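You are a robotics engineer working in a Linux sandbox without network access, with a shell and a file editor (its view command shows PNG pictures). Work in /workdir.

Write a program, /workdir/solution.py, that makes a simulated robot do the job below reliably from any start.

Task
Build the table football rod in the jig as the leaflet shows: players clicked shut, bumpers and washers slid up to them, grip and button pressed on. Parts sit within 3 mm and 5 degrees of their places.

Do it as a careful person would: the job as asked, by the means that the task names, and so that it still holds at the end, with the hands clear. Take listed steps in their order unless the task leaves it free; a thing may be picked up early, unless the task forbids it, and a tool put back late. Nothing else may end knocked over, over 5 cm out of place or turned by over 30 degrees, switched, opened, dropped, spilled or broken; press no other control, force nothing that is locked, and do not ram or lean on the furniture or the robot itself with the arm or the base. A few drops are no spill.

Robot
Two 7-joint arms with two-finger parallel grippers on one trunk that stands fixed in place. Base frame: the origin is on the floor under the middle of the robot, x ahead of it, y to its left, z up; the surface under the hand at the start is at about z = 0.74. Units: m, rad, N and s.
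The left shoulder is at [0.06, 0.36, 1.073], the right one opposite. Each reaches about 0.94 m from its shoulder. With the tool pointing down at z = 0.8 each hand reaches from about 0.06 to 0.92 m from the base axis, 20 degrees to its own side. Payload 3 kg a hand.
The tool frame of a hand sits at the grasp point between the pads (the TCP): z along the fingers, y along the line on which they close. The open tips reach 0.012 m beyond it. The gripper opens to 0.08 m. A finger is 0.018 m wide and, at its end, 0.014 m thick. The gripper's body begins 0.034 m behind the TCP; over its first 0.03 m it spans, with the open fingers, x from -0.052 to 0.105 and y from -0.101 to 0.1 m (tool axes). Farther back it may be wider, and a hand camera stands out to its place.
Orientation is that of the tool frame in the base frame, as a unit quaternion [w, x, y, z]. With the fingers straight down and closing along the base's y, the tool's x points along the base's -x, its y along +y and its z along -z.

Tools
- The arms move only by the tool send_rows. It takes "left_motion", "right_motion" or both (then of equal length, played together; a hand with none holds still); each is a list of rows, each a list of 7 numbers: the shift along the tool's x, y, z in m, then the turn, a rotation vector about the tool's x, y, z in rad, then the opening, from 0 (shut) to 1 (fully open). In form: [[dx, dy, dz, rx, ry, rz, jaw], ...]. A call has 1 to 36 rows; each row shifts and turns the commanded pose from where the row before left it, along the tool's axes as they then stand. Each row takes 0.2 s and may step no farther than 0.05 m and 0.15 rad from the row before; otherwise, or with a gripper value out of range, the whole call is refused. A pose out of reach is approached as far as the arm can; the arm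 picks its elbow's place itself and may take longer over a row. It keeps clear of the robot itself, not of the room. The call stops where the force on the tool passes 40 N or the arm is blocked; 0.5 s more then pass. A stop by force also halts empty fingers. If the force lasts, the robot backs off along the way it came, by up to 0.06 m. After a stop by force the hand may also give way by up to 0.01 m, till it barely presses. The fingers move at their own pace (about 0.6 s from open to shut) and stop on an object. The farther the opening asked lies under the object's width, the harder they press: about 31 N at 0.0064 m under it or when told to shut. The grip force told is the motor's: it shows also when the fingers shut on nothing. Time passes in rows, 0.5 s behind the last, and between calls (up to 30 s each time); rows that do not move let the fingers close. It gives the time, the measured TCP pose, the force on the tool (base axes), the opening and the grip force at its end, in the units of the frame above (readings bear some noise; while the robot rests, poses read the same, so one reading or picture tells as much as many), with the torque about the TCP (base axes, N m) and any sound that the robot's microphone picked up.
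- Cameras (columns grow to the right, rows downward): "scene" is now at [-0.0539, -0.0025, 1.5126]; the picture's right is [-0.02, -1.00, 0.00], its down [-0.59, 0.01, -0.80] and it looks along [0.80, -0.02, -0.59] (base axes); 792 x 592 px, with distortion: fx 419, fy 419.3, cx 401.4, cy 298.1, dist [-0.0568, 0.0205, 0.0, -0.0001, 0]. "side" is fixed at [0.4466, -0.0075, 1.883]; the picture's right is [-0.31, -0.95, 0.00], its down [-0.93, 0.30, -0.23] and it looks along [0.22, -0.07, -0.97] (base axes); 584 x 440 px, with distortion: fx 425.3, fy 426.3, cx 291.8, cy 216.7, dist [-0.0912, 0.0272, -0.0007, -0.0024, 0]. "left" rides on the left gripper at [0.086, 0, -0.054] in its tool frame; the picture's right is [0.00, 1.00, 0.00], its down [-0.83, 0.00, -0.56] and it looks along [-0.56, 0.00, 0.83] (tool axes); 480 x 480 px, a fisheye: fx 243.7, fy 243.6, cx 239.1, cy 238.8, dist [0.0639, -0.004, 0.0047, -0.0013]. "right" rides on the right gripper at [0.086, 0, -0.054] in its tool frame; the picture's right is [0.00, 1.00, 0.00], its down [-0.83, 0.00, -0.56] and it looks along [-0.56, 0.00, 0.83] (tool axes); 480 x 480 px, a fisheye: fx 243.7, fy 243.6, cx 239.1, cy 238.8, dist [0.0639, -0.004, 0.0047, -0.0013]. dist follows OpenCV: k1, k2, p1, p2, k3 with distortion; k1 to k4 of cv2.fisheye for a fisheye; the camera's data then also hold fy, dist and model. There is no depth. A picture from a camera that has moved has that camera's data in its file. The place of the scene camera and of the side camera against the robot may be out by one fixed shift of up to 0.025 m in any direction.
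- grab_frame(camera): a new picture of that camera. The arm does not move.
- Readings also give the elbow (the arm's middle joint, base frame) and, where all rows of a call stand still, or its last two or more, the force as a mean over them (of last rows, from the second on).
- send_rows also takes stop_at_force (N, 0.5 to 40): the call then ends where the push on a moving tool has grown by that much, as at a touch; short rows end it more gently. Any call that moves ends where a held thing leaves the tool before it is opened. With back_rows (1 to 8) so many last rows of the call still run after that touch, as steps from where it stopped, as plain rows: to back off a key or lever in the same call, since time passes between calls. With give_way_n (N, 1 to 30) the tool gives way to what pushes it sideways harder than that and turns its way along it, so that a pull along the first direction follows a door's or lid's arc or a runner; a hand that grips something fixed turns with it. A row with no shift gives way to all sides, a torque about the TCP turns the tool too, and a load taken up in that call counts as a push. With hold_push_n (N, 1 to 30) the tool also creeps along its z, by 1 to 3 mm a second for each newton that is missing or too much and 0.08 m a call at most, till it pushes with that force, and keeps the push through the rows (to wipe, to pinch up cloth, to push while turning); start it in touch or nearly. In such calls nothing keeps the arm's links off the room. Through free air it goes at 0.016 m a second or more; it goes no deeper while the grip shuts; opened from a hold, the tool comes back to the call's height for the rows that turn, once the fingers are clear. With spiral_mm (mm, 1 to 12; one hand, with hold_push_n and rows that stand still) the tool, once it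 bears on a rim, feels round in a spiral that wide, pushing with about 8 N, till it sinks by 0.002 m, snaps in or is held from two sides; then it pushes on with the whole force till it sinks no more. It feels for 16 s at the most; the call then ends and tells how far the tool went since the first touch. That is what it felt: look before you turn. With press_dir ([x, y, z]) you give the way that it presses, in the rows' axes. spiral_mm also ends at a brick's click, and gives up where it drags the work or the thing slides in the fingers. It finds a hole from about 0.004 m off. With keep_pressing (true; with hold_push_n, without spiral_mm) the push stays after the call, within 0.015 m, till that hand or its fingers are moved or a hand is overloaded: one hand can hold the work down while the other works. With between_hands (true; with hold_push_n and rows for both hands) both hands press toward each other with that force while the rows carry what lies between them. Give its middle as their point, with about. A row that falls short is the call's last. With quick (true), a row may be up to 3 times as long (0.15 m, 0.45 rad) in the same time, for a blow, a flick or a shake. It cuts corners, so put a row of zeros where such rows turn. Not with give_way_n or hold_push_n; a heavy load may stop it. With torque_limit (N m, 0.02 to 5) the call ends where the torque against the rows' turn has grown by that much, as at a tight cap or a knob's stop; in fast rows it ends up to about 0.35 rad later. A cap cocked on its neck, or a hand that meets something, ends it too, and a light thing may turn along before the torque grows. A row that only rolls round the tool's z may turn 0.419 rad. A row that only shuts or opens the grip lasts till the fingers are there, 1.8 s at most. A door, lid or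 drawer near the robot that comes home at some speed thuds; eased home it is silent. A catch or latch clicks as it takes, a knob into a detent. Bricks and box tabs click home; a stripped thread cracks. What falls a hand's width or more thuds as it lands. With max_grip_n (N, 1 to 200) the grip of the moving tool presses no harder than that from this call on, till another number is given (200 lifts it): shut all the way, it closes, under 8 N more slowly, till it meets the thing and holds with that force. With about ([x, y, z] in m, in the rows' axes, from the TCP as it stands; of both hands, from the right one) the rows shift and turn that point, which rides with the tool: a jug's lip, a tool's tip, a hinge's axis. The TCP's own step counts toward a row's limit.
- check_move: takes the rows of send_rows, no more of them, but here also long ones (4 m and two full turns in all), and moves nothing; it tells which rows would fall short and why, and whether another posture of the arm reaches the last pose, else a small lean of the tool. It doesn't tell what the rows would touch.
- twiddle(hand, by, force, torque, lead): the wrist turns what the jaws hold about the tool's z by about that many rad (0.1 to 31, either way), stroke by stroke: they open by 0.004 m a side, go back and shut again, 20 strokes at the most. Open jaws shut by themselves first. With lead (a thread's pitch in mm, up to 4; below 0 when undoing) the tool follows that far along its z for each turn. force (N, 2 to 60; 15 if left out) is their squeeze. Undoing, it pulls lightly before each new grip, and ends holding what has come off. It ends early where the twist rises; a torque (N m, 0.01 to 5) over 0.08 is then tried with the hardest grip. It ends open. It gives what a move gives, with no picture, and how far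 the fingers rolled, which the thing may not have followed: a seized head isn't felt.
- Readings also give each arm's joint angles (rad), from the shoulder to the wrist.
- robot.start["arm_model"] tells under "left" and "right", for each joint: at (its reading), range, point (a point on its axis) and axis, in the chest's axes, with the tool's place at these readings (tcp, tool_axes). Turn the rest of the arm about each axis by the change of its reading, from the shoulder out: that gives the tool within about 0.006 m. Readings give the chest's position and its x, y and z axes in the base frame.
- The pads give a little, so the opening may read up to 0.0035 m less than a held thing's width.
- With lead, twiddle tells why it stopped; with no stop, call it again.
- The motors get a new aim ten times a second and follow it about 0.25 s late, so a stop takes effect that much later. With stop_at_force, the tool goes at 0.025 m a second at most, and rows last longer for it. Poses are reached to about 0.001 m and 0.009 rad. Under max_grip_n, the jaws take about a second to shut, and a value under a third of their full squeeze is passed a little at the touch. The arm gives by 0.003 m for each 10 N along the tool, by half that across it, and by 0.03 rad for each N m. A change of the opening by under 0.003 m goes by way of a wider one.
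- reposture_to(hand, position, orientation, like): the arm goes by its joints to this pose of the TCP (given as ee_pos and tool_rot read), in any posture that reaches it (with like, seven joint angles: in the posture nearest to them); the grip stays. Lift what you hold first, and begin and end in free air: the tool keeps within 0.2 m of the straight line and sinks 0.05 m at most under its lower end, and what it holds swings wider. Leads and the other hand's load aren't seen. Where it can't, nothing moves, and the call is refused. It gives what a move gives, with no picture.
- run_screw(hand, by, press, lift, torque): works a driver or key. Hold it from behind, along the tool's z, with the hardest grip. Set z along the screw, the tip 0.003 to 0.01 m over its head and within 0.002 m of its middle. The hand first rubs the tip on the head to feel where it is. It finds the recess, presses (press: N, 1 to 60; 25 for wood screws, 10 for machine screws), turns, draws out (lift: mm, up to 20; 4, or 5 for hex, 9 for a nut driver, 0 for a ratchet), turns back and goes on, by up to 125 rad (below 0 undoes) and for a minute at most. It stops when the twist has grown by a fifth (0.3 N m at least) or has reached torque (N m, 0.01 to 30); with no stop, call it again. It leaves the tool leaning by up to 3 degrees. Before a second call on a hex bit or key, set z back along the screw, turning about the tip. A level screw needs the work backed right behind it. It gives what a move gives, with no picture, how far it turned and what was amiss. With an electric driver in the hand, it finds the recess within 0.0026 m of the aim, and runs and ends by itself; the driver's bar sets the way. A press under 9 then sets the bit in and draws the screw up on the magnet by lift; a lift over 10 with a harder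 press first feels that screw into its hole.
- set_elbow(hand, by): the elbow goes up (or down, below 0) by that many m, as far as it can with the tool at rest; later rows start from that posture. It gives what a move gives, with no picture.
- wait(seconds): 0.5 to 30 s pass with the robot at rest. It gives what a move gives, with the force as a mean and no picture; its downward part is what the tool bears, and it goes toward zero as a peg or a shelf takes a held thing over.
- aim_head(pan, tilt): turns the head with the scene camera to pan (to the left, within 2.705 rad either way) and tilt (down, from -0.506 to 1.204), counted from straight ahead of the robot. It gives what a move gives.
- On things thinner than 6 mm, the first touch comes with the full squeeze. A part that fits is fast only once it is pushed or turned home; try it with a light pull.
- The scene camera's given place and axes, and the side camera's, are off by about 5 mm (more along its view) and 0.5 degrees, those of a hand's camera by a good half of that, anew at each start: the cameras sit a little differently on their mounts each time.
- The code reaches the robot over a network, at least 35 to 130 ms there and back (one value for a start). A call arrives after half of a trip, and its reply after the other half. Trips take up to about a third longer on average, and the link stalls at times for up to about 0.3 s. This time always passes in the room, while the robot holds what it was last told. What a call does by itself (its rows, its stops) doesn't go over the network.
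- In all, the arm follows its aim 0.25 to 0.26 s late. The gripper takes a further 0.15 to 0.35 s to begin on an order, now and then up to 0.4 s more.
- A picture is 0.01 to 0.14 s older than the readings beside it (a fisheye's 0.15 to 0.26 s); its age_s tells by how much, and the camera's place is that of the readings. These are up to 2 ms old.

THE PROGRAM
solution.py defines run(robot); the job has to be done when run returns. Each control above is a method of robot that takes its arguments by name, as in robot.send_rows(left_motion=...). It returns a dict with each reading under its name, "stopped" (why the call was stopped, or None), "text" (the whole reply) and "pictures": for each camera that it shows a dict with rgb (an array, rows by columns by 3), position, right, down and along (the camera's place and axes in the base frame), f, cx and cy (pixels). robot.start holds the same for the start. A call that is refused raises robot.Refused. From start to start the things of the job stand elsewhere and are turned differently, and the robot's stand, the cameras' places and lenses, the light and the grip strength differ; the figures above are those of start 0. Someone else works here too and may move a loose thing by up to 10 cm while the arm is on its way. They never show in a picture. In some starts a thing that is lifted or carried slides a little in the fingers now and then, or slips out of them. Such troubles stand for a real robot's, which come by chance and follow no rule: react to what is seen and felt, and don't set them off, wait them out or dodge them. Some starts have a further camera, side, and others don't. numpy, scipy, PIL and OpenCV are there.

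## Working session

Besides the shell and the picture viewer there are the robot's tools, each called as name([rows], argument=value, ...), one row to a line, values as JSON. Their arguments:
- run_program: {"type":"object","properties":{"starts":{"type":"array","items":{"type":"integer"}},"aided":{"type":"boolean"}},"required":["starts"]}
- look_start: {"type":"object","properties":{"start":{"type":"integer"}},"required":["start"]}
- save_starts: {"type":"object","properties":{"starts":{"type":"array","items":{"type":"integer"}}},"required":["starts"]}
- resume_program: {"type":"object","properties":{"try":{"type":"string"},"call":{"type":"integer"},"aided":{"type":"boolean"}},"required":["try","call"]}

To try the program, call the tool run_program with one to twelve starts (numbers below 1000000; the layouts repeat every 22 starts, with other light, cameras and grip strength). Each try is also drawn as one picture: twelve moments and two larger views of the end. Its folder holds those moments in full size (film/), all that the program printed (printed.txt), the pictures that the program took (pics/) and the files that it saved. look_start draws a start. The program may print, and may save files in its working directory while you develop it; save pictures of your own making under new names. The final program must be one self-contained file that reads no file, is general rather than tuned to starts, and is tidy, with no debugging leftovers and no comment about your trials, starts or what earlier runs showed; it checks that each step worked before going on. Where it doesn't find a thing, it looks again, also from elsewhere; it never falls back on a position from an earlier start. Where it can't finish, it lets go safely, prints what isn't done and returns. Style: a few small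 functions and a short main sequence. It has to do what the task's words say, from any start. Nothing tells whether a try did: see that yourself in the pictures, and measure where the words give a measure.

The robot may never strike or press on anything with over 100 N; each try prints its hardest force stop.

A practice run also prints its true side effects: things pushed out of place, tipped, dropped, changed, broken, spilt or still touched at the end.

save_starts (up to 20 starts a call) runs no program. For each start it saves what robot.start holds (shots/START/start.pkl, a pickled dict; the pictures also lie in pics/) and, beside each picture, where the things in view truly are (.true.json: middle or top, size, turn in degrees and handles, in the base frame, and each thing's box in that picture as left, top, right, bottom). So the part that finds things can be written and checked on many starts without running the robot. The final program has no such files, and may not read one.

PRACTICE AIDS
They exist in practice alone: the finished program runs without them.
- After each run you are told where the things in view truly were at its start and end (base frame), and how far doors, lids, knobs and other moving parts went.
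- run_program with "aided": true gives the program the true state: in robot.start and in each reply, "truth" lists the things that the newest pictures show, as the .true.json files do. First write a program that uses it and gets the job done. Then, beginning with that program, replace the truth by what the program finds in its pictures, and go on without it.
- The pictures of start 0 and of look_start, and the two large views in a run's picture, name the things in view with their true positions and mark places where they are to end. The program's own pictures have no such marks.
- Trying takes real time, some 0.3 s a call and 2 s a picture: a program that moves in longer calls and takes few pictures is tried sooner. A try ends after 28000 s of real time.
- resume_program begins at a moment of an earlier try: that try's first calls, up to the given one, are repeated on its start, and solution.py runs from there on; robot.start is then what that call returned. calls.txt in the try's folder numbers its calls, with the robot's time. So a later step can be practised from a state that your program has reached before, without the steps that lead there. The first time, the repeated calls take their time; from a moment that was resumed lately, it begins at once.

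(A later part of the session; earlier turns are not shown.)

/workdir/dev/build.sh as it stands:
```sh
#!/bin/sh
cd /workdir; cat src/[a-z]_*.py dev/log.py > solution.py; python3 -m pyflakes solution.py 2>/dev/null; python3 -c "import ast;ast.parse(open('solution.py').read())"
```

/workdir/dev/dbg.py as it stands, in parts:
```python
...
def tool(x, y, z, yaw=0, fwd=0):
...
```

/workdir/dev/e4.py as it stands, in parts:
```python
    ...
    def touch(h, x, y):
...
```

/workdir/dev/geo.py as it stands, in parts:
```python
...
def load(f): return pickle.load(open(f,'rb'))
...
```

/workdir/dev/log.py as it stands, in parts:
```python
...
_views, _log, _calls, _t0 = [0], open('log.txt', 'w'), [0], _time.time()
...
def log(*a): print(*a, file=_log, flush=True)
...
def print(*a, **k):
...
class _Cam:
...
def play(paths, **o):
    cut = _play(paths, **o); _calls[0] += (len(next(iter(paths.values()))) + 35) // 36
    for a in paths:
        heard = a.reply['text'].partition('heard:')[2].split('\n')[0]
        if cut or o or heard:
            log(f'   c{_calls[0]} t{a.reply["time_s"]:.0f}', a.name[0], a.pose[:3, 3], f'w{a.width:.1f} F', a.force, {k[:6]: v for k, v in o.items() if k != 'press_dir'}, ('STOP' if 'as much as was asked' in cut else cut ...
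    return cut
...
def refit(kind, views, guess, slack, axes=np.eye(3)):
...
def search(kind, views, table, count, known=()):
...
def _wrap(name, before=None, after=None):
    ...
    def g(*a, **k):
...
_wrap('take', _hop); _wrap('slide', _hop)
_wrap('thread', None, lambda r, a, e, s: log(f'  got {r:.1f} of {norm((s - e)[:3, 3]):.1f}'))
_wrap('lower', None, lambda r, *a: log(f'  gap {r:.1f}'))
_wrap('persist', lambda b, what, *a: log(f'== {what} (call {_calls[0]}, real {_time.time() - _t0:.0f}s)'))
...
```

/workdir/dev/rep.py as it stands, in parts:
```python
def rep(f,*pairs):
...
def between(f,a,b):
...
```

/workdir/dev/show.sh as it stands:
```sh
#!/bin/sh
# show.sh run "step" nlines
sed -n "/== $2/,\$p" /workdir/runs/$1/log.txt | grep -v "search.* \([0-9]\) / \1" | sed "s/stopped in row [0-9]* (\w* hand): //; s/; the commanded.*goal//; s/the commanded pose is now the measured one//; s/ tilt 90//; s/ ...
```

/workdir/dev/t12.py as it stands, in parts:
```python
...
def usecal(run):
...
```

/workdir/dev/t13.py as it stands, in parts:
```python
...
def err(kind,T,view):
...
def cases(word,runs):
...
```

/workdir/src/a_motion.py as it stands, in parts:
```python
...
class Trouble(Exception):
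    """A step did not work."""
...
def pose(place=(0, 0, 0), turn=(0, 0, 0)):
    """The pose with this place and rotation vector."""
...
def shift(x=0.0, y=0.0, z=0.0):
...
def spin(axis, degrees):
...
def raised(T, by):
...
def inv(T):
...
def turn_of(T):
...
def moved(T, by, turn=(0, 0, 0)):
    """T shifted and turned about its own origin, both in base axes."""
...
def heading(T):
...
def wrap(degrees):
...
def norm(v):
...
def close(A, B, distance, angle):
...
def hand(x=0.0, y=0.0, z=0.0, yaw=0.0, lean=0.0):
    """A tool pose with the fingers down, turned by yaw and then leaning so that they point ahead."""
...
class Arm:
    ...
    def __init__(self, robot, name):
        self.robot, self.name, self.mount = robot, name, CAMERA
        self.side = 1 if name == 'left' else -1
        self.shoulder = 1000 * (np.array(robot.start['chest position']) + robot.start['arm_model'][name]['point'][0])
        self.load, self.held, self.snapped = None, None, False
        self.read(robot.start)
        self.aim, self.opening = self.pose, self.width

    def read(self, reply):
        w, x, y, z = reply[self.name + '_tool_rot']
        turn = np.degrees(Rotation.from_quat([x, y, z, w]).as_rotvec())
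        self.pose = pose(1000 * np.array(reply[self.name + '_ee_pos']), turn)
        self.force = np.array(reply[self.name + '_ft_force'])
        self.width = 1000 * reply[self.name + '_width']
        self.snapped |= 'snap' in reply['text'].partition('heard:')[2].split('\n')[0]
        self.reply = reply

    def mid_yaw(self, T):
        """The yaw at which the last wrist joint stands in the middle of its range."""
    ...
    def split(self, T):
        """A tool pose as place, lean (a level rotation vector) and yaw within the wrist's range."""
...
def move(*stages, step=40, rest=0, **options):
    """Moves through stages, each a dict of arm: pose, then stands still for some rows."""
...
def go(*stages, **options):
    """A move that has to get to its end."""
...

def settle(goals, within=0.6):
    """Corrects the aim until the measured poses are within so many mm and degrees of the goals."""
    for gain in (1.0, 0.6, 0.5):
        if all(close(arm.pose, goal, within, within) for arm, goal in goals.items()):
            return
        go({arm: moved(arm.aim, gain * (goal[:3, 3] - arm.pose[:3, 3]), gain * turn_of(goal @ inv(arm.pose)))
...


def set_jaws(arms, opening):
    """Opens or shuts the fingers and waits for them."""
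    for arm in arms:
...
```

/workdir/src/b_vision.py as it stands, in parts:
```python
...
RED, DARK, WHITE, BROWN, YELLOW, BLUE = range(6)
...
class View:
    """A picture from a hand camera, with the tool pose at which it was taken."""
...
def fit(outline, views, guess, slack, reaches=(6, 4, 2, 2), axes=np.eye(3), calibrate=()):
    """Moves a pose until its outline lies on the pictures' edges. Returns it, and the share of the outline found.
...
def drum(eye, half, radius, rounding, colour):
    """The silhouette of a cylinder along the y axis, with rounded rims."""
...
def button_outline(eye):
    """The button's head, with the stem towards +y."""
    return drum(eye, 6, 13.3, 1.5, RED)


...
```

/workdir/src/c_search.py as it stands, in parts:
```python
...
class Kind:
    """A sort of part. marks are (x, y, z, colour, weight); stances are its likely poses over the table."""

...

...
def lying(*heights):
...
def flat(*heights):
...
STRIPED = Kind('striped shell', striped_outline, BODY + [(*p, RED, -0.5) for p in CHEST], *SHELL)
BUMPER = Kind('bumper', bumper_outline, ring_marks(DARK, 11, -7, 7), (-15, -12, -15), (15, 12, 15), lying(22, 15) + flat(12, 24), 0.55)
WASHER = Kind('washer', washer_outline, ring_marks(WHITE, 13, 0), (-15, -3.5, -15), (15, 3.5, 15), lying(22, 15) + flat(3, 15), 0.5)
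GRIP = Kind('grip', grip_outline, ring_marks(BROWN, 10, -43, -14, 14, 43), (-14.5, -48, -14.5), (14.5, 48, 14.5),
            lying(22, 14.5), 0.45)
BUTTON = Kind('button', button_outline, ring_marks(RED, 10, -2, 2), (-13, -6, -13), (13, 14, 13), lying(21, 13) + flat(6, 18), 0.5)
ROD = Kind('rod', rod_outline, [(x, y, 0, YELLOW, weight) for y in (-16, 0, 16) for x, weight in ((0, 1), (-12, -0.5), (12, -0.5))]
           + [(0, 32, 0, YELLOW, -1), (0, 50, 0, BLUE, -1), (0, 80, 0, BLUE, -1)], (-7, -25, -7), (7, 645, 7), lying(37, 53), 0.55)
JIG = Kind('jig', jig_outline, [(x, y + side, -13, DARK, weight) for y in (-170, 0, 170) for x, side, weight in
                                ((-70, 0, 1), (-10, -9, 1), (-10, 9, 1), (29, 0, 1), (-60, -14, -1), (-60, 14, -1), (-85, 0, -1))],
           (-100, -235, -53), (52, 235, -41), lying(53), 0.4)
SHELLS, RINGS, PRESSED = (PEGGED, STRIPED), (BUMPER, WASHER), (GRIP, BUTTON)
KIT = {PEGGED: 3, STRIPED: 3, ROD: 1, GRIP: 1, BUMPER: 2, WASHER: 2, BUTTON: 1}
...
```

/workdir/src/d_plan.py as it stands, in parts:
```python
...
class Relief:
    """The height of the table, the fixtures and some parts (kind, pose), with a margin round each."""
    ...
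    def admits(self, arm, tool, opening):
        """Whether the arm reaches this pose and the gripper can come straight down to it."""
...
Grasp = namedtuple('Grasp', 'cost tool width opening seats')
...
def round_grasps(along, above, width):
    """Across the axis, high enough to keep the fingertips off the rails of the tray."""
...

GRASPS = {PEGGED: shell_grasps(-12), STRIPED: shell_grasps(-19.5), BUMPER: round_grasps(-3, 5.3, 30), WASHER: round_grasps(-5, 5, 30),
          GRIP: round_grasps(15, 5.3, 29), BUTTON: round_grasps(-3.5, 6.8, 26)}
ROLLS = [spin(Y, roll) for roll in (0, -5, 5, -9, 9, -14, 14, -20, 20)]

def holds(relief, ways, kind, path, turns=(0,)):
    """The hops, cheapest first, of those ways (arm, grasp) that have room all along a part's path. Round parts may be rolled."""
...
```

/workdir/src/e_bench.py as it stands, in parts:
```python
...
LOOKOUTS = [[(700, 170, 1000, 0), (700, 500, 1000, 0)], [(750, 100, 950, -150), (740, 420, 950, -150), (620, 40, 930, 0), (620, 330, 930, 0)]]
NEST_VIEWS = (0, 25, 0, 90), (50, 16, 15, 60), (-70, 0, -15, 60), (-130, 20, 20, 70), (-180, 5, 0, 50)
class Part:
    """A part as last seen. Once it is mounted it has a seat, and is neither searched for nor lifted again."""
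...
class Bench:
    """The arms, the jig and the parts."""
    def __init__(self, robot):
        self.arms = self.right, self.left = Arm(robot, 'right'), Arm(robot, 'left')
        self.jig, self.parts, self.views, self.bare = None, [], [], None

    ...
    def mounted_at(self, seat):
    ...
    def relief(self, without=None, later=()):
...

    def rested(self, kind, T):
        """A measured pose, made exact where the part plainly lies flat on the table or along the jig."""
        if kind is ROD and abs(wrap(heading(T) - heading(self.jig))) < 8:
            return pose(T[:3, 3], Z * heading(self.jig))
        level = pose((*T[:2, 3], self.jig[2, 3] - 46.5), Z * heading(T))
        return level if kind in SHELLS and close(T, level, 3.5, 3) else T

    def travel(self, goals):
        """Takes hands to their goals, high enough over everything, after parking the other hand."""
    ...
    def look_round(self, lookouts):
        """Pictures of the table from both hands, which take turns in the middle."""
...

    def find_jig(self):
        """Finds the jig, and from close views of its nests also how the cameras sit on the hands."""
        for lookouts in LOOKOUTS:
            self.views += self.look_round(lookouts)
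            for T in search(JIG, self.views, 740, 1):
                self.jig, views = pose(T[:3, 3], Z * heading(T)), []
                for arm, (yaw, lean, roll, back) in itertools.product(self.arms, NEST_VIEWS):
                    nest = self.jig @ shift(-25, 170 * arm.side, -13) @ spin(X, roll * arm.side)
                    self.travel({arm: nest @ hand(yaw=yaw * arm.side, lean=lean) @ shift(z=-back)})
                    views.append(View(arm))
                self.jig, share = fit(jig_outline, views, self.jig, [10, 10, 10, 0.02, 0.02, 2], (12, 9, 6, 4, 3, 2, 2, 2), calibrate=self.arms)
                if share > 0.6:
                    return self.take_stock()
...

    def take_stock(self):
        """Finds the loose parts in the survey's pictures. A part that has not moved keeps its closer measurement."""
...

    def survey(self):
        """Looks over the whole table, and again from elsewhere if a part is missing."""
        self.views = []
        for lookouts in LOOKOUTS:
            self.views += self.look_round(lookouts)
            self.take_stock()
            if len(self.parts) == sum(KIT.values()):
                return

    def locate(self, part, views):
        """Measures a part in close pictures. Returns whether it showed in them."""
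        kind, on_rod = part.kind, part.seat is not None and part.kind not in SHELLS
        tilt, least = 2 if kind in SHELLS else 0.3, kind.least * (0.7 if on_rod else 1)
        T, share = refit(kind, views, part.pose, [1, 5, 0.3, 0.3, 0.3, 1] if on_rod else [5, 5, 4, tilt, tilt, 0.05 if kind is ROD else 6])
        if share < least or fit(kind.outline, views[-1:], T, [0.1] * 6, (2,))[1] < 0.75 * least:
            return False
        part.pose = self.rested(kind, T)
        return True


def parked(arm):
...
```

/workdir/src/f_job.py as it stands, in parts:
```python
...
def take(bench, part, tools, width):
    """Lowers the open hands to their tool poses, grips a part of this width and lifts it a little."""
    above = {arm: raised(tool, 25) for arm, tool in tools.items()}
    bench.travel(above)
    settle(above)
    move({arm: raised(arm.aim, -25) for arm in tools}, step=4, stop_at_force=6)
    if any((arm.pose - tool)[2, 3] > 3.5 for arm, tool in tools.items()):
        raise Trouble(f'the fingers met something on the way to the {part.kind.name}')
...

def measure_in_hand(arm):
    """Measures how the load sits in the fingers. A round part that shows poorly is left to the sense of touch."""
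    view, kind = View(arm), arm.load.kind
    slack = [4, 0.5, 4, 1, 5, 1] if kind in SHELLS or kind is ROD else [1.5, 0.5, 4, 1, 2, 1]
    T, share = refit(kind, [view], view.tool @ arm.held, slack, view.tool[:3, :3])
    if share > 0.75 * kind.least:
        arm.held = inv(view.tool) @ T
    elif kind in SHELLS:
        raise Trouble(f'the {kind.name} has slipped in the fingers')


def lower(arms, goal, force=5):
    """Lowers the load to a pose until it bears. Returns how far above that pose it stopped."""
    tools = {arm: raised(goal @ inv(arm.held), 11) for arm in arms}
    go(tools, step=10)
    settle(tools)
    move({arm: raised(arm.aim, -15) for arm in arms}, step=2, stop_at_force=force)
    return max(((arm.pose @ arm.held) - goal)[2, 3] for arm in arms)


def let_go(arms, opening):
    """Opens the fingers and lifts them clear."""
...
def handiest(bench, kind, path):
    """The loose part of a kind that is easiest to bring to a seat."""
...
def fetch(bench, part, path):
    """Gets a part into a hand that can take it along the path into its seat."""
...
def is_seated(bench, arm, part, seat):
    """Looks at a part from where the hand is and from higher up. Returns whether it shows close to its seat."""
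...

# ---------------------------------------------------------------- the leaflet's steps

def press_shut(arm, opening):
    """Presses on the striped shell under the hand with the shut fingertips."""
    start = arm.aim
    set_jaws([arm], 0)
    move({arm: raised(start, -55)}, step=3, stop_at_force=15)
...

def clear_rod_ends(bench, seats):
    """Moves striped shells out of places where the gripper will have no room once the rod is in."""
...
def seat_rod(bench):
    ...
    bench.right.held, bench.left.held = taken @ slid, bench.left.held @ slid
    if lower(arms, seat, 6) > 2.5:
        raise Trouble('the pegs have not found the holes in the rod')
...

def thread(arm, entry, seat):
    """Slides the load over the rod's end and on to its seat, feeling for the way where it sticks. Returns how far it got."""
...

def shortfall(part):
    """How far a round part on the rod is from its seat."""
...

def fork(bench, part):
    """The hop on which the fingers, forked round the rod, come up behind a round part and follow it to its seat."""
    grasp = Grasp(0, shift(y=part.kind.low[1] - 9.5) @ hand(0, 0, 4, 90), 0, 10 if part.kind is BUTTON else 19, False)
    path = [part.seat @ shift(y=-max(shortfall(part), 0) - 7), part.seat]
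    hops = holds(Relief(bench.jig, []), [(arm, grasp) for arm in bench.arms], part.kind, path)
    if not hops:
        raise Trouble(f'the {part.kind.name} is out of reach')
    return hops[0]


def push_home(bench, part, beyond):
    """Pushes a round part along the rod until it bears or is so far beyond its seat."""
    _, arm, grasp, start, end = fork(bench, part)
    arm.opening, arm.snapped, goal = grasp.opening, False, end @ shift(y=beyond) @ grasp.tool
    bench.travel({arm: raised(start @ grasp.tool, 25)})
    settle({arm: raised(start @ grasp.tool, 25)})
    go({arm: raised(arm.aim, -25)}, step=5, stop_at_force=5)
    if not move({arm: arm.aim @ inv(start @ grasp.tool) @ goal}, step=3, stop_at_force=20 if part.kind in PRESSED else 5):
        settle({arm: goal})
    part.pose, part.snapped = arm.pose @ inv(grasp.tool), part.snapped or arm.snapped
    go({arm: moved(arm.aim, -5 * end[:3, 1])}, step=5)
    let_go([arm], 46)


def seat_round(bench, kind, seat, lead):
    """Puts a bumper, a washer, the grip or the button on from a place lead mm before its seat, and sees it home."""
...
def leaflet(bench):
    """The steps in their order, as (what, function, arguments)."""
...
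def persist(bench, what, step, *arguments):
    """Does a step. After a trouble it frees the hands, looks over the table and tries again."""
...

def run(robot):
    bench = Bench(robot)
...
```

```bash
cd /workdir && cp -r src /tmp/src_020 && cat > /tmp/e.py <<'E'
exec(open('dev/rep.py').read())
f='src/a_motion.py'
rep(f,
("self.load, self.held, self.snapped = None, None, False","self.load, self.held, self.snapped, self.popped = None, None, False, False"),
("""        self.snapped |= 'snap' in reply['text'].partition('heard:')[2].split('\\n')[0]
        self.reply = reply
""","""        sounds = reply['text'].partition('heard:')[2].split('\\n')[0]
        self.snapped = (self.snapped or 'snap' in sounds) and 'pop' not in sounds.rpartition('snap')[2]
        self.popped |= 'pop' in sounds
        self.reply = reply
"""),
(between(f,'def settle(','def set_jaws'),'''def towards(goals, gain=1.0):
    """The aims that make up for so much of the way from the measured poses to the goals."""
    return {arm: moved(arm.aim, gain * (goal - arm.pose)[:3, 3], gain * turn_of(goal @ inv(arm.pose))) for arm, goal in goals.items()}


def settle(goals, within=0.6):
    """Corrects the aims until the measured poses are within so many mm and degrees of the goals."""
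    for gain in 1.0, 0.6, 0.5:
        if not all(close(arm.pose, goal, within, within) for arm, goal in goals.items()):
            go(towards(goals, gain))


def creep(goals, way, force, stride=4, step=1):
    """Comes to the goals along a straight way, correcting the aims at every stride. Returns whether the tools bore on something."""
    for share in np.linspace(1, 0, int(np.ceil(norm(way) / stride)) + 1):
        poses = {arm: moved(goal, -share * way) for arm, goal in goals.items()}
        if all(move(towards(poses), step=step, stop_at_force=force) for _ in range(2)):
            return True
    return False


'''))
rep('src/b_vision.py',("drum(eye, 6, 13.3, 1.5, RED)","drum(eye, 6, 13.3, 1.5, RED)"))
rep('src/c_search.py',
("(15, 12, 15), lying(22, 15)","(15, 12, 15), lying(22.5, 15)"),
("(15, 3.5, 15), lying(22, 15) + flat(3, 15)","(15, 3.5, 15), lying(22.5, 15) + flat(3.5, 15.5)"),
("(13, 14, 13), lying(21, 13) + flat(6, 18), 0.5)","(13, 14, 13),\n              [T @ spin(X, 4) for T in lying(20.8, 13)] + flat(6, 18), 0.5)"),
("stances are its likely poses over the table.","stances are its likely poses, the usual one first."))
rep('src/d_plan.py',("BUTTON: round_grasps(-3.5, 6.8, 26)","BUTTON: round_grasps(-6.5, 7.5, 26)"),
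("BUMPER: round_grasps(-3, 5.3, 30), WASHER: round_grasps(-5, 5, 30)","BUMPER: round_grasps(0, 5.3, 30), WASHER: round_grasps(0, 5.3, 30)"),
("GRIP: round_grasps(15, 5.3, 29)","GRIP: round_grasps(15, 5.8, 29)"))
f='src/e_bench.py'
rep(f,
(between(f,'    def rested(','    def travel('),'''    def rested(self, kind, T):
        """A measured pose, made exact where the part plainly lies in its usual way."""
        if kind is ROD and abs(wrap(heading(T) - heading(self.jig))) < 8:
            T = pose(T[:3, 3], Z * heading(self.jig))
        usual = pose((*T[:2, 3], self.jig[2, 3] - 53), Z * heading(T)) @ kind.stances[0]
        return usual if close(T, usual, 3.5, 3 if kind in SHELLS else 25) else T

'''),
(between(f,'    def find_jig(','    def take_stock('),'''    def find_jig(self):
        """Finds the jig, and from close views of its nests also how the cameras sit on the hands."""
        for T in search(JIG, self.views, 740, 1):
            self.jig, views = pose(T[:3, 3], Z * heading(T)), []
            for arm, (yaw, lean, roll, back) in itertools.product(self.arms, NEST_VIEWS):
                nest = self.jig @ shift(-25, 170 * arm.side, -13) @ spin(X, roll * arm.side)
                self.travel({arm: nest @ hand(yaw=yaw * arm.side, lean=lean) @ shift(z=-back)})
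                views.append(View(arm))
            self.jig, share = fit(jig_outline, views, self.jig, [10, 10, 10, 0.02, 0.02, 2], (12, 9, 6, 4, 3, 2, 2, 2), calibrate=self.arms)
            self.ready = share > 0.6

'''),
("self.jig, self.parts, self.views, self.bare = None, [], [], None","self.jig, self.ready, self.parts, self.views, self.bare = None, False, [], [], None"),
(between(f,'    def survey(','    def locate('),'''    def survey(self):
        """Looks over the whole table, and again from elsewhere if the jig or a part is missing."""
        self.views = []
        for lookouts in LOOKOUTS:
            self.views += self.look_round(lookouts)
            if not self.ready:
                self.find_jig()
            if self.ready:
                self.take_stock()
            if len(self.parts) == sum(KIT.values()):
                return
        if not self.ready:
            raise Trouble('the jig is not to be seen')

'''),
("""        part.pose = self.rested(kind, T)
        return True
""","""        part.pose = fit(kind.outline, views, self.rested(kind, T), [3, 3, 0.01, 0.01, 0.01, 0.01], (3, 2))[0]
        return True
"""))
f='src/f_job.py'
rep(f,
("""    above = {arm: raised(tool, 25) for arm, tool in tools.items()}
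    bench.travel(above)
    settle(above)
    move({arm: raised(arm.aim, -25) for arm in tools}, step=4, stop_at_force=6)
""","""    bench.travel({arm: raised(tool, 25) for arm, tool in tools.items()})
    creep(tools, -25 * Z, 6, 9, 3)
"""),
(between(f,'def measure_in_hand','def let_go'),'''def measure_in_hand(arm):
    """Measures how the load sits in the fingers. What shows poorly is left to the sense of touch."""
    view, kind = View(arm), arm.load.kind
    slack = [4, 0.5, 4, 1, 5, 1] if kind in SHELLS or kind is ROD else [0.4, 0.5, 4, 0.3, 2 if kind is GRIP else 0.3, 0.3]
    T, share = refit(kind, [view], view.tool @ arm.held, slack, view.tool[:3, :3])
    if share > 0.8 * kind.least:
        arm.held = inv(view.tool) @ T
    elif kind in SHELLS and fit(kind.outline, [view], view.tool @ arm.held, [0.5] * 6, (2,))[1] < 0.25:
        raise Trouble(f'the {kind.name} has slipped in the fingers')


def lower(arms, goal):
    """Lowers the load to a pose until it bears. Returns how far above that pose it stopped."""
    tools = {arm: goal @ inv(arm.held) for arm in arms}
    go({arm: raised(tool, 16) for arm, tool in tools.items()}, step=10)
    creep({arm: raised(tool, -4) for arm, tool in tools.items()}, -20 * Z, 5, 5, 2)
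    return max((arm.pose - tool)[2, 3] for arm, tool in tools.items())


'''),
("if lower(arms, seat, 6) > 2.5:","if lower(arms, seat) > 2.5:"),
(between(f,'def press_shut','def clear_rod_ends'),'''def touch(bench, kind, grasps, path):
    """The best hop on which the fingers follow a mounted part along a path."""
    hops = holds(Relief(bench.jig, []), itertools.product(bench.arms, grasps), kind, path)
    if not hops:
        raise Trouble(f'the {kind.name} is out of reach')
    return hops[0]


def lay_in(bench, kind, seat):
    """Fetches a shell and lowers it into its seat, feeling round for the way in if it sticks."""
    part = handiest(bench, kind, [seat])
    hop = fetch(bench, part, [seat])
    arm = hop.arm
    bench.travel({arm: raised(seat @ inv(arm.held), 30)})
    measure_in_hand(arm)
    if not bench.relief().admits(arm, raised(seat, 2) @ inv(arm.held), hop.grasp.opening):
        raise Trouble(f'the {kind.name} has slid too far in the fingers')
    if lower([arm], seat) > 2 or kind is STRIPED and not arm.snapped:
        play({arm: [arm.aim] * 3}, hold_push_n=10 if kind is STRIPED else 4, spiral_mm=3, press_dir=(-arm.aim[2, :3]).tolist())
    part.seat, part.snapped = seat if arm.snapped else None, arm.snapped
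    let_go([arm], hop.grasp.opening)
    if not is_seated(bench, arm, part, seat) and not arm.snapped:
        raise Trouble(f'the {kind.name} has not gone home')
    part.seat = seat
    return part


def press_shut(bench, part):
    """Presses on the chest of a striped shell with the shut fingertips."""
    _, arm, press, seat, _ = touch(bench, STRIPED, PRESSES, [part.seat])
    arm.opening = 50
    bench.travel({arm: raised(seat @ press.tool, 25)})
    if not is_seated(bench, arm, part, seat):
        part.seat = None
        raise Trouble('a striped shell has come off')
    set_jaws([arm], 0)
    go({arm: raised(seat @ press.tool, 8)}, step=15)
    part.snapped = creep({arm: raised(seat @ press.tool, -8)}, -16 * Z, 12, 8, 2) and (arm.pose - seat @ press.tool)[2, 3] < 2
    go({arm: raised(arm.aim, 25)})
    if not part.snapped:
        raise Trouble('a player does not shut')


def seat_shell(bench, kind, seat):
    """Lays a pegged shell into its nest, or snaps a striped one onto it."""
    part = bench.mounted_at(seat) or lay_in(bench, kind, seat)
    if kind is STRIPED and not part.snapped:
        press_shut(bench, part)


'''),
(between(f,'def thread(','def shortfall'),'''def thread(arm, entry, depth):
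    """Feels for the rod's end with the load, and slides it on until it snaps or is so far past the entry. Returns whether it did."""
    for x, z in FEELERS:
        line = entry @ shift(x, 0, z)
        move({arm: line @ shift(y=-4) @ inv(arm.held)}, step=4, stop_at_force=8)
        creep({arm: line @ shift(y=depth) @ inv(arm.held)}, (depth + 4) * line[:3, 1], 8)
        if arm.snapped or arm.width < 5 or (inv(entry) @ arm.pose @ arm.held)[1, 3] > depth - 4:
            return arm.snapped or arm.width > 5
    move({arm: entry @ shift(y=-4) @ inv(arm.held)}, step=4, stop_at_force=8)
    return False


def put_on(bench, kind, entry, seat):
    """Fetches a round part and puts it onto the rod: a ring only just over the end, the grip and the button all the way."""
    depth = norm((seat - entry)[:3, 3]) + 5 if kind in PRESSED else 16 + 2 * kind.high[1]
    path = [entry, entry @ shift(y=depth)]
    part = handiest(bench, kind, path)
    hop = fetch(bench, part, path)
    arm, rolled = hop.arm, hop.end @ shift(y=-depth)
    for _ in range(2):
        bench.travel({arm: moved(rolled @ shift(y=-12), -30 * X) @ inv(arm.held)})
        measure_in_hand(arm)
        if thread(arm, rolled, depth):
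            part.seat = seat
            let_go([arm], 46)
            part.snapped = arm.snapped
            return part
        if arm.width < 5:
            break
    raise Trouble(f'the {kind.name} does not go onto the rod')


'''),
(between(f,'def fork(','def seat_round'),'''def fork(bench, part):
    """The hop on which the fingers, forked round the rod, come up behind a round part and follow it to its seat."""
    grasp = Grasp(0, shift(y=part.kind.low[1] - 9.5) @ hand(0, 0, 4, 90), 0, 10 if part.kind is BUTTON else 20, False)
    return touch(bench, part.kind, [grasp], [part.seat @ shift(y=-max(shortfall(part), 0) - 8), part.seat])


def push_home(bench, part, beyond):
    """Pushes a round part along the rod, slowly at the last, until it bears or is so far beyond its seat."""
    _, arm, grasp, start, end = fork(bench, part)
    arm.opening, arm.snapped, way = grasp.opening + 12, False, end[:3, 1]
    near, goal = end @ shift(y=-8) @ grasp.tool, end @ shift(y=beyond) @ grasp.tool
    bench.travel({arm: raised(start @ grasp.tool, 25)})
    if creep({arm: start @ grasp.tool}, -25 * Z, 5, 13, 4):
        raise Trouble(f'the fingers met something behind the {part.kind.name}')
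    set_jaws([arm], grasp.opening)
    if not (creep({arm: near}, (near - start @ grasp.tool)[:3, 3], 8, 20, 4) or creep({arm: goal}, (8 + beyond) * way, 8)):
        settle({arm: goal})
    part.pose, part.snapped = arm.pose @ inv(grasp.tool), part.snapped or arm.snapped
    go({arm: moved(arm.aim, -5 * way)}, step=5)
    let_go([arm], 46)


'''),
(between(f,'def run(',None),'''def have_sprung(bench):
    """Whether something was heard to pop open since the last call. No player counts as shut after that."""
    popped = any(arm.popped for arm in bench.arms)
    bench.right.popped = bench.left.popped = False
    for part in bench.parts:
        part.snapped &= not (popped and part.kind is STRIPED)
    return popped


def build(bench):
    """Works through the leaflet. Returns the steps that are not done."""
    steps = leaflet(bench)
    players = [step for step in steps if step[2:3] == (STRIPED,)]
    while steps and persist(bench, *steps[0]):
        steps = (players if have_sprung(bench) else []) + steps[1:]
    return [step[0] for step in steps]


def run(robot):
    bench = Bench(robot)
    undone = build(bench) if persist(bench, 'survey', Bench.survey) else ['every step']
    persist(bench, 'parking', Bench.travel, {arm: parked(arm) for arm in bench.arms})
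    print('Not done: ' + ', '.join(undone) if undone else 'The rod is built.')
'''),
("# ---------------------------------------------------------------- the leaflet's steps\n\n","""# ---------------------------------------------------------------- the leaflet's steps

FEELERS = (0, 0), (0, 1.5), (0, -1.5), (1.5, 0), (-1.5, 0), (0, 3.5), (0, -3.5), (2, 2), (-2, -2), (2, -2), (-2, 2)


"""))
f='src/d_plan.py'
rep(f,
("ROLLS = [","""PRESSES = [Grasp(lean / 10, hand(-10, 0, 6.5 + lean / 6, yaw, lean) @ shift(z=-12), 0, 0, False) for lean in (0, 12, 24) for yaw in (0, 90, -90)]
ROLLS = ["""))
rep('dev/log.py',("""_wrap('thread', None, lambda r, a, e, s: log(f'  got {r:.1f} of {norm((s - e)[:3, 3]):.1f}'))""","""_wrap('thread', None, lambda r, a, e, d: log(f'  thread {r}', (inv(e) @ a.pose @ a.held)[:3, 3], f'of {d:.1f}'))"""),
("""        if cut or o or heard:""","""        if cut or heard or 'hold_push_n' in o:"""),
("_wrap('lower',","""_wrap('creep', None, lambda r, g, way, *a: [log(f'   creep c{_calls[0]}', arm.name[0], way, r, 'off', (arm.pose - T)[:3, 3], f'w{arm.width:.1f} F', arm.force) for arm, T in g.items()])
_wrap('lower',"""))
E
python /tmp/e.py; sh dev/build.sh; cat > dev/t17.py <<'E'
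# table/seat locate errors with the level refit
exec(open('/workdir/dev/t13.py').read().rsplit("if __name__",1)[0])
res={}
class B: pass
for run in sys.argv[1:]:
    b=Bench.__new__(Bench); b.jig=usecal(run)
    for run,kind,vs,guess,slack,axes,T0,q0,ctx in cases('',[run]):
        if ctx=='hand' or len(vs)<2 or q0<0.4 or norm(err(kind,T0,vs[-1]))>5: continue
        p=Part(kind,b.rested(kind,guess)); p.seat=guess if ctx=='seat' and kind not in SHELLS and kind is not ROD else None
        ok=b.locate(p,vs)
        res.setdefault((kind.name,ctx),[]).append(np.r_[err(kind,T0,vs[-1]),err(kind,p.pose,vs[-1]),ok])
for k,v in sorted(res.items()):
    v=np.array(v); print(k,len(v),v[:,6].sum(),'was',v[:,:3].mean(0).round(1),np.sqrt((v[:,:3]**2).mean(0)).round(1),'now',v[:,3:6].mean(0).round(1),np.sqrt((v[:,3:6]**2).mean(0)).round(1))
E
python dev/t17.py 020_start0 020_start3 020_start4 020_start5 020_start6 020_start8 020_start9 020_start14
```

```text
('bumper', 'seat') 23 23.0 was [-0.1  0.4  0.1] [0.5 0.7 0.7] now [-0.1  0.4  0.1] [0.4 0.8 0.7]
('bumper', 'table') 16 16.0 was [-0.4  0.2 -0.8] [0.4 0.8 0.9] now [-0.4  0.1 -0.3] [0.5 0.3 0.5]
('button', 'seat') 3 3.0 was [-0.1  0.5 -0.2] [0.2 0.6 0.2] now [-0.2  0.   0.1] [0.3 0.2 0.2]
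('button', 'table') 12 12.0 was [ 0.2  1.4 -1. ] [0.3 1.4 1.1] now [0.1 0.8 0.2] [0.3 0.9 0.4]
('grip', 'seat') 8 8.0 was [ 0.   1.2 -0.9] [0.3 1.3 1. ] now [ 0.1  1.2 -1. ] [0.3 1.3 1.1]
('grip', 'table') 8 8.0 was [ 0.7 -0.7  0.2] [0.9 0.7 0.6] now [ 0.7 -0.4  0.2] [0.9 0.5 0.4]
('pegged shell', 'seat') 24 24.0 was [-0.5  0.1  0.1] [0.7 0.3 0.5] now [-0.5  0.1  0.1] [0.7 0.3 0.5]
('pegged shell', 'table') 34 34.0 was [ 0.  -0.  -0.1] [0.4 0.3 0.5] now [-0.  -0.1  0.2] [0.4 0.4 0.4]
('rod', 'seat') 8 8.0 was [ 0.2 -0.7  0.1] [0.6 0.8 0.6] now [ 0.3 -0.7 -0.1] [0.7 0.8 0.4]
('rod', 'table') 10 10.0 was [ 0.1 -0.3  0.5] [0.5 0.6 0.9] now [ 0.1 -0.5  0.1] [0.5 0.6 0.4]
('striped shell', 'seat') 24 24.0 was [ 0.3 -0.  -1.4] [0.6 0.3 1.5] now [ 0.3 -0.  -1.4] [0.6 0.3 1.5]
('striped shell', 'table') 43 43.0 was [ 0.1  0.  -0.4] [0.4 0.4 0.8] now [-0.2 -0.1  0.3] [0.5 0.4 0.6]
('washer', 'seat') 37 37.0 was [-0.1 -0.1  0.7] [0.4 0.8 0.8] now [-0.2 -0.1  0.5] [0.4 0.7 0.6]
('washer', 'table') 16 16.0 was [0.3 0.1 0.4] [0.6 0.7 0.9] now [ 0.3  0.2 -0.3] [0.6 0.3 0.5]
```

run_program(starts=[3,4,5,8], aided=true)

```text
start 3: the program ran to its end; ended at 979 s after 627 calls; force stops 0; side effects: none; picture: runs/022_start3/film.png
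truly, at the start (base frame, m): steel rod middle [0.905, -0.13, 0.777], turned 90.0 degrees; pegged player shell middle [0.798, 0.188, 0.749], turned 44.0 degrees; pegged player shell middle [0.582, 0.144, 0.749], turned 172.0 degrees; pegged player shell middle [0.703, 0.351, 0.749], turned -69.0 degrees; rubber bumper middle [0.639, 0.005, 0.763], turned 0.0 degrees; nylon washer middle [0.641, 0.056, 0.763], turned -180.0 degrees; rubber bumper middle [0.639, -0.265, 0.763], turned 0.0 degrees; nylon washer middle [0.642, -0.316, 0.763], turned -180.0 degrees; striped player shell middle [0.811, -0.45, 0.746], turned -133.0 degrees; striped player shell middle [0.635, -0.422, 0.746], turned -62.0 degrees; striped player shell middle [0.664, -0.571, 0.746], turned -162.0 degrees; wooden grip middle [0.641, -0.1, 0.762], turned 180.0 degrees; end button middle [0.641, -0.199, 0.761], turned 134.0 degrees
truly, at the end (base frame, m): steel rod middle [0.81, -0.164, 0.793], turned 132.0 degrees; pegged player shell middle [0.788, -0.129, 0.789], turned -89.0 degrees; pegged player shell middle [0.788, -0.299, 0.789], turned -89.0 degrees; pegged player shell middle [0.788, 0.04, 0.789], turned -90.0 degrees; rubber bumper middle [0.811, 0.07, 0.792], turned 0.0 degrees; nylon washer middle [0.811, 0.085, 0.792], turned -180.0 degrees; rubber bumper middle [0.81, -0.329, 0.792], turned -180.0 degrees; nylon washer middle [0.81, -0.344, 0.792], turned -180.0 degrees; striped player shell middle [0.788, -0.129, 0.8], turned -89.0 degrees; striped player shell middle [0.788, -0.299, 0.8], turned -89.0 degrees; striped player shell middle [0.788, 0.04, 0.8], turned -89.0 degrees; wooden grip middle [0.81, -0.502, 0.793], turned 180.0 degrees; end button middle [0.81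, -0.552, 0.793], turned 178.0 degrees; floor fan vanes middle [0.45, 0.764, 0.99], turned to 0.0 degrees (shut 0.0, open 180.0)
truly, parts that move: floor fan vanes turns from 0 (shut) to 180 (open) degrees: 0 at the start, 0 to 0 on the way, 0 at the end
left striped shell: the striped shell has slid too far in the fingers
The rod is built.

start 4: the program ran to its end; ended at 980 s after 649 calls; force stops 0; side effects: none; picture: runs/022_start4/film.png
truly, at the start (base frame, m): steel rod middle [0.905, -0.13, 0.777], turned 90.0 degrees; pegged player shell middle [0.625, 0.165, 0.749], turned -24.0 degrees; pegged player shell middle [0.75, 0.197, 0.749], turned -139.0 degrees; pegged player shell middle [0.717, 0.352, 0.749], turned 24.0 degrees; rubber bumper middle [0.639, 0.005, 0.763], turned 0.0 degrees; nylon washer middle [0.641, 0.056, 0.763], turned -180.0 degrees; rubber bumper middle [0.639, -0.265, 0.763], turned 0.0 degrees; nylon washer middle [0.641, -0.316, 0.763], turned -180.0 degrees; striped player shell middle [0.72, -0.406, 0.746], turned -89.0 degrees; striped player shell middle [0.581, -0.426, 0.746], turned 164.0 degrees; striped player shell middle [0.723, -0.616, 0.746], turned 28.0 degrees; wooden grip middle [0.641, -0.1, 0.762], turned 180.0 degrees; end button middle [0.641, -0.199, 0.761], turned 134.0 degrees
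truly, at the end (base frame, m): steel rod middle [0.81, -0.164, 0.793], turned 164.0 degrees; pegged player shell middle [0.788, -0.3, 0.789], turned -89.0 degrees; pegged player shell middle [0.787, -0.129, 0.789], turned -89.0 degrees; pegged player shell middle [0.787, 0.04, 0.789], turned -90.0 degrees; rubber bumper middle [0.81, 0.069, 0.792], turned -180.0 degrees; nylon washer middle [0.809, 0.084, 0.792], turned -180.0 degrees; rubber bumper middle [0.81, -0.329, 0.792], turned -180.0 degrees; nylon washer middle [0.811, -0.344, 0.792], turned 180.0 degrees; striped player shell middle [0.787, 0.04, 0.8], turned -89.0 degrees; striped player shell middle [0.788, -0.3, 0.8], turned -88.0 degrees; striped player shell middle [0.787, -0.129, 0.8], turned -89.0 degrees; wooden grip middle [0.811, -0.503, 0.793], turned 180.0 degrees; end button middle [0.811, -0.553, 0.793], turned 178.0 degrees; floor fan vanes middle [0.45, 0.763, 0.99], turned to 0.0 degrees (shut 0.0, open 180.0)
truly, parts that move: floor fan vanes turns from 0 (shut) to 180 (open) degrees: 0 at the start, 0 to 0 on the way, 0 at the end
rod: the pegs have not found the holes in the rod
The rod is built.

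start 5: the program ran to its end; ended at 658 s after 393 calls; force stops 0; side effects: none; picture: runs/022_start5/film.png
truly, at the start (base frame, m): steel rod middle [0.905, -0.13, 0.777], turned 90.0 degrees; pegged player shell middle [0.751, 0.304, 0.749], turned -146.0 degrees; pegged player shell middle [0.631, 0.144, 0.749], turned 146.0 degrees; pegged player shell middle [0.61, 0.331, 0.749], turned 22.0 degrees; rubber bumper middle [0.639, 0.005, 0.763], turned 0.0 degrees; nylon washer middle [0.641, 0.056, 0.763], turned -180.0 degrees; rubber bumper middle [0.639, -0.265, 0.763], turned 0.0 degrees; nylon washer middle [0.642, -0.316, 0.763], turned -180.0 degrees; striped player shell middle [0.641, -0.435, 0.747], turned -87.0 degrees; striped player shell middle [0.643, -0.578, 0.746], turned -140.0 degrees; striped player shell middle [0.791, -0.497, 0.746], turned -174.0 degrees; wooden grip middle [0.641, -0.1, 0.762], turned 180.0 degrees; end button middle [0.641, -0.199, 0.761], turned 134.0 degrees
truly, at the end (base frame, m): steel rod middle [0.81, -0.163, 0.793], turned 173.0 degrees; pegged player shell middle [0.787, 0.041, 0.789], turned -89.0 degrees; pegged player shell middle [0.788, -0.299, 0.789], turned -89.0 degrees; pegged player shell middle [0.788, -0.129, 0.789], turned -89.0 degrees; rubber bumper middle [0.639, 0.005, 0.763], turned 0.0 degrees; nylon washer middle [0.641, 0.056, 0.763], turned -180.0 degrees; rubber bumper middle [0.811, -0.329, 0.792], turned 0.0 degrees; nylon washer middle [0.642, -0.316, 0.763], turned -180.0 degrees; striped player shell middle [0.788, -0.129, 0.8], turned -89.0 degrees; striped player shell middle [0.787, 0.041, 0.8], turned -88.0 degrees; striped player shell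 middle [0.788, -0.299, 0.8], turned -89.0 degrees; wooden grip middle [0.641, -0.1, 0.762], turned 180.0 degrees; end button middle [0.641, -0.199, 0.761], turned 134.0 degrees; floor fan vanes middle [0.45, 0.764, 0.99], turned to 0.0 degrees (shut 0.0, open 180.0)
truly, parts that move: floor fan vanes turns from 0 (shut) to 180 (open) degrees: 0 at the start, 0 to 0 on the way, 0 at the end
middle pegged shell: the pegged shell is not where it was
left pegged shell: the pegged shell is not where it was
left bumper: the bumper is not where it was
left bumper: the bumper is not where it was
left bumper: the bumper is not where it was
left bumper: the bumper is not where it was
left bumper: the bumper is not where it was
left bumper: the bumper is not where it was
Not done: left bumper, right washer, left washer, grip, button, last check of the left washer, last check of the right washer

start 8: the program ran to its end; ended at 428 s after 253 calls; force stops 0; side effects: none; picture: runs/022_start8/film.png
truly, at the start (base frame, m): steel rod middle [0.905, -0.13, 0.777], turned 90.0 degrees; pegged player shell middle [0.719, 0.145, 0.749], turned 124.0 degrees; pegged player shell middle [0.832, 0.256, 0.749], turned 179.0 degrees; pegged player shell middle [0.64, 0.356, 0.749], turned 103.0 degrees; rubber bumper middle [0.639, 0.005, 0.763], turned 0.0 degrees; nylon washer middle [0.641, 0.056, 0.763], turned -180.0 degrees; rubber bumper middle [0.639, -0.265, 0.763], turned 0.0 degrees; nylon washer middle [0.641, -0.316, 0.763], turned -180.0 degrees; striped player shell middle [0.65, -0.432, 0.746], turned 74.0 degrees; striped player shell middle [0.832, -0.436, 0.746], turned -82.0 degrees; striped player shell middle [0.629, -0.549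, 0.746], turned -150.0 degrees; wooden grip middle [0.641, -0.1, 0.762], turned 180.0 degrees; end button middle [0.641, -0.199, 0.761], turned 134.0 degrees
truly, at the end (base frame, m): steel rod middle [0.905, -0.13, 0.777], turned 90.0 degrees; pegged player shell middle [0.787, -0.129, 0.789], turned -89.0 degrees; pegged player shell middle [0.788, 0.039, 0.789], turned -90.0 degrees; pegged player shell middle [0.787, -0.3, 0.789], turned -90.0 degrees; rubber bumper middle [0.639, 0.005, 0.763], turned 0.0 degrees; nylon washer middle [0.641, 0.056, 0.763], turned 180.0 degrees; rubber bumper middle [0.639, -0.265, 0.763], turned 0.0 degrees; nylon washer middle [0.641, -0.316, 0.763], turned -180.0 degrees; striped player shell middle [0.65, -0.432, 0.746], turned 74.0 degrees; striped player shell middle [0.755, -0.543, 0.747], turned 0.0 degrees; striped player shell middle [0.629, -0.549, 0.746], turned -150.0 degrees; wooden grip middle [0.641, -0.1, 0.762], turned 180.0 degrees; end button middle [0.641, -0.199, 0.761], turned 134.0 degrees; floor fan vanes middle [0.45, 0.763, 0.99], turned to 0.0 degrees (shut 0.0, open 180.0)
truly, parts that move: floor fan vanes turns from 0 (shut) to 180 (open) degrees: 0 at the start, 0 to 0 on the way, 0 at the end
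rod: out of reach
rod: out of reach
rod: the fingers met something on the way to the rod
rod: out of reach
rod: the fingers met something on the way to the rod
rod: out of reach
Not done: rod, right striped shell, middle striped shell, left striped shell, right bumper, left bumper, right washer, left washer, grip, button, last check of the left washer, last check of the right washer
```

```bash
cd /workdir
sh dev/show.sh 022_start8 "rod (" 34 260; sh dev/show.sh 022_start5 "left bumper" 14 200
```

```text
== rod (call 181, real 565s)
 fit rod [v038] q0.96 [905.4 -440.7 777. ] d [1.2 0.3 0.3 -0.1 0. -0. ] err [0.6 -0.7 -0.6] 
 c184 t316 r [907.5 -414.5 804.4] w30.1 F [0.5 0.2 0. ] {} out of reach 
 c184 t316 l [902.5 187.7 816.1] w30.7 F [0.3 0.1 -1.6] {} out of reach 
## rod: out of reach
 state0
 fit rod [v043] q0.96 [905.3 -440.7 777.1] d [-0.2 -0.1 0.4 -0.1 0. -0. ] err [0.4 -0.7 -0.4] 
 c195 t334 r [901.5 -417.5 802.1] w30.1 F [-0.5 -0.8 -0.2] {} out of reach 
 c195 t334 l [902.3 189.2 812.6] w30.6 F [-0.1 -0.2 -0.4] {} out of reach 
## rod: out of reach
 state1
 fit rod [v048] q0.96 [905.3 -440.9 776.6] d [-0.1 -0.4 -0.1 -0.1 -0. -0. ] err [0.4 -0.9 -0.8] 
 fit rod [v048, v049] q0.96 [905.2 -441. 776.8] d [-0. -0. 0. -0.2 -0. -0. ] err [0.4 -1. -1.4] 
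 hop right last cost 0.1 open 50 [755. -540. 753. 0. -0. 0. 90.] -> [791. -130. 806. 0. 0. -0. -0.]
 c209 t355 r [904.7 -415.4 805. ] w30.2 F [-0.7 0.9 -0.5] {stop_a: 6} out of reach 
 c209 t355 l [901.8 189. 803.1] w30.3 F [0.1 -0.4 -0.2] {stop_a: 6} out of reach 
 c210 t356 r [905.3 -416.2 803.6] w30.2 F [-0.8 -0.4 0.3] {stop_a: 6} out of reach 
 c210 t356 l [902. 188.8 804.1] w30.3 F [0.2 -0.3 -0.1] {stop_a: 6} out of reach 
 creep c210 r [-0. -0. -25.] True off [0.7 -0.3 25. ] w30.2 F [-0.8 -0.4 0.3]
 creep c210 l [-0. -0. -25.] True off [-2.7 0.7 25.6] w30.3 F [0.2 -0.3 -0.1]
## rod: the fingers met something on the way to the rod
 state2
 fit rod [v054] q0.96 [905. -440.7 776.9] d [-0.3 0.2 0.2 -0.1 -0. -0. ] err [0.1 -0.7 -0.5] 
 c221 t374 r [904.2 -416.9 803.9] w30.0 F [0. 0.1 0.5] {} out of reach 
 c221 t374 l [902.7 187.9 814.4] w30.3 F [-0.5 1.1 -0.5] {} out of reach 
## rod: out of reach
 state3
 fit rod [v059] q0.96 [905.3 -441. 776.8] d [0.3 -0.3 0.1 -0.1 -0. -0. ] err [0.5 -1. -0.5] 
 fit rod [v059, v060] q0.97 [905.1 -440.7 776.4] d [-0.2 0.2 -0.3 -0. -0. -0. ] err [0.3 -0.7 -0.8] 
 hop right last cost 0.1 open 50 [755. -540. 753. 0. -0. 0. 90.] -> [791. -130. 806. 0. 0. -0. -0.]
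 c235 t396 r [904. -414.8 802.8] w29.9 F [0.5 0.3 -0.5] {stop_a: 6} out of reach 
 c235 t396 l [901.7 189.1 803.8] w30.1 F [0.2 -0.2 -0.3] {stop_a: 6} out of reach 
 c238 t399 r [905. -415.7 792.4] w29.9 F [0.1 -0.6 -1. ] {stop_a: 6} out of reach 
 c238 t399 l [900.9 190.1 797.7] w30.1 F [0.8 0.4 -0.6] {stop_a: 6} out of reach 
== left bumper (call 332, real 1022s)
 fit bumper [v071] q0.48 [632.9 4.1 752.8] d [-5.6 -0.1 -10.2 0. 0. -5.6] err [-6.1 -0.9 -10.2] 
## left bumper: the bumper is not where it was
 state2
 fit bumper [v076] q0.50 [630.6 4.8 749.7] d [-8. 0.6 -13.3 0. 0. -5.3] err [-8.4 -0.2 -13.3] 
## left bumper: the bumper is not where it was
 state3
 fit bumper [v081] q0.50 [631.5 4.8 750.5] d [-7. 0.6 -12.6 0. 0. -6.1] err [-7.5 -0.2 -12.5] 
## left bumper: the bumper is not where it was
 state4
 fit bumper [v086] q0.44 [633. 7. 752.6] d [-5.5 2.8 -10.5 -0. 0. 0.8] err [-6. 2. -10.4] 
## left bumper: the bumper is not where it was
 state5
 fit bumper [v091] q0.46 [632. 4.8 750.8] d [-6.6 0.6 -12.2 0. 0. -6.4] err [-7. -0.2 -12.2] 
```

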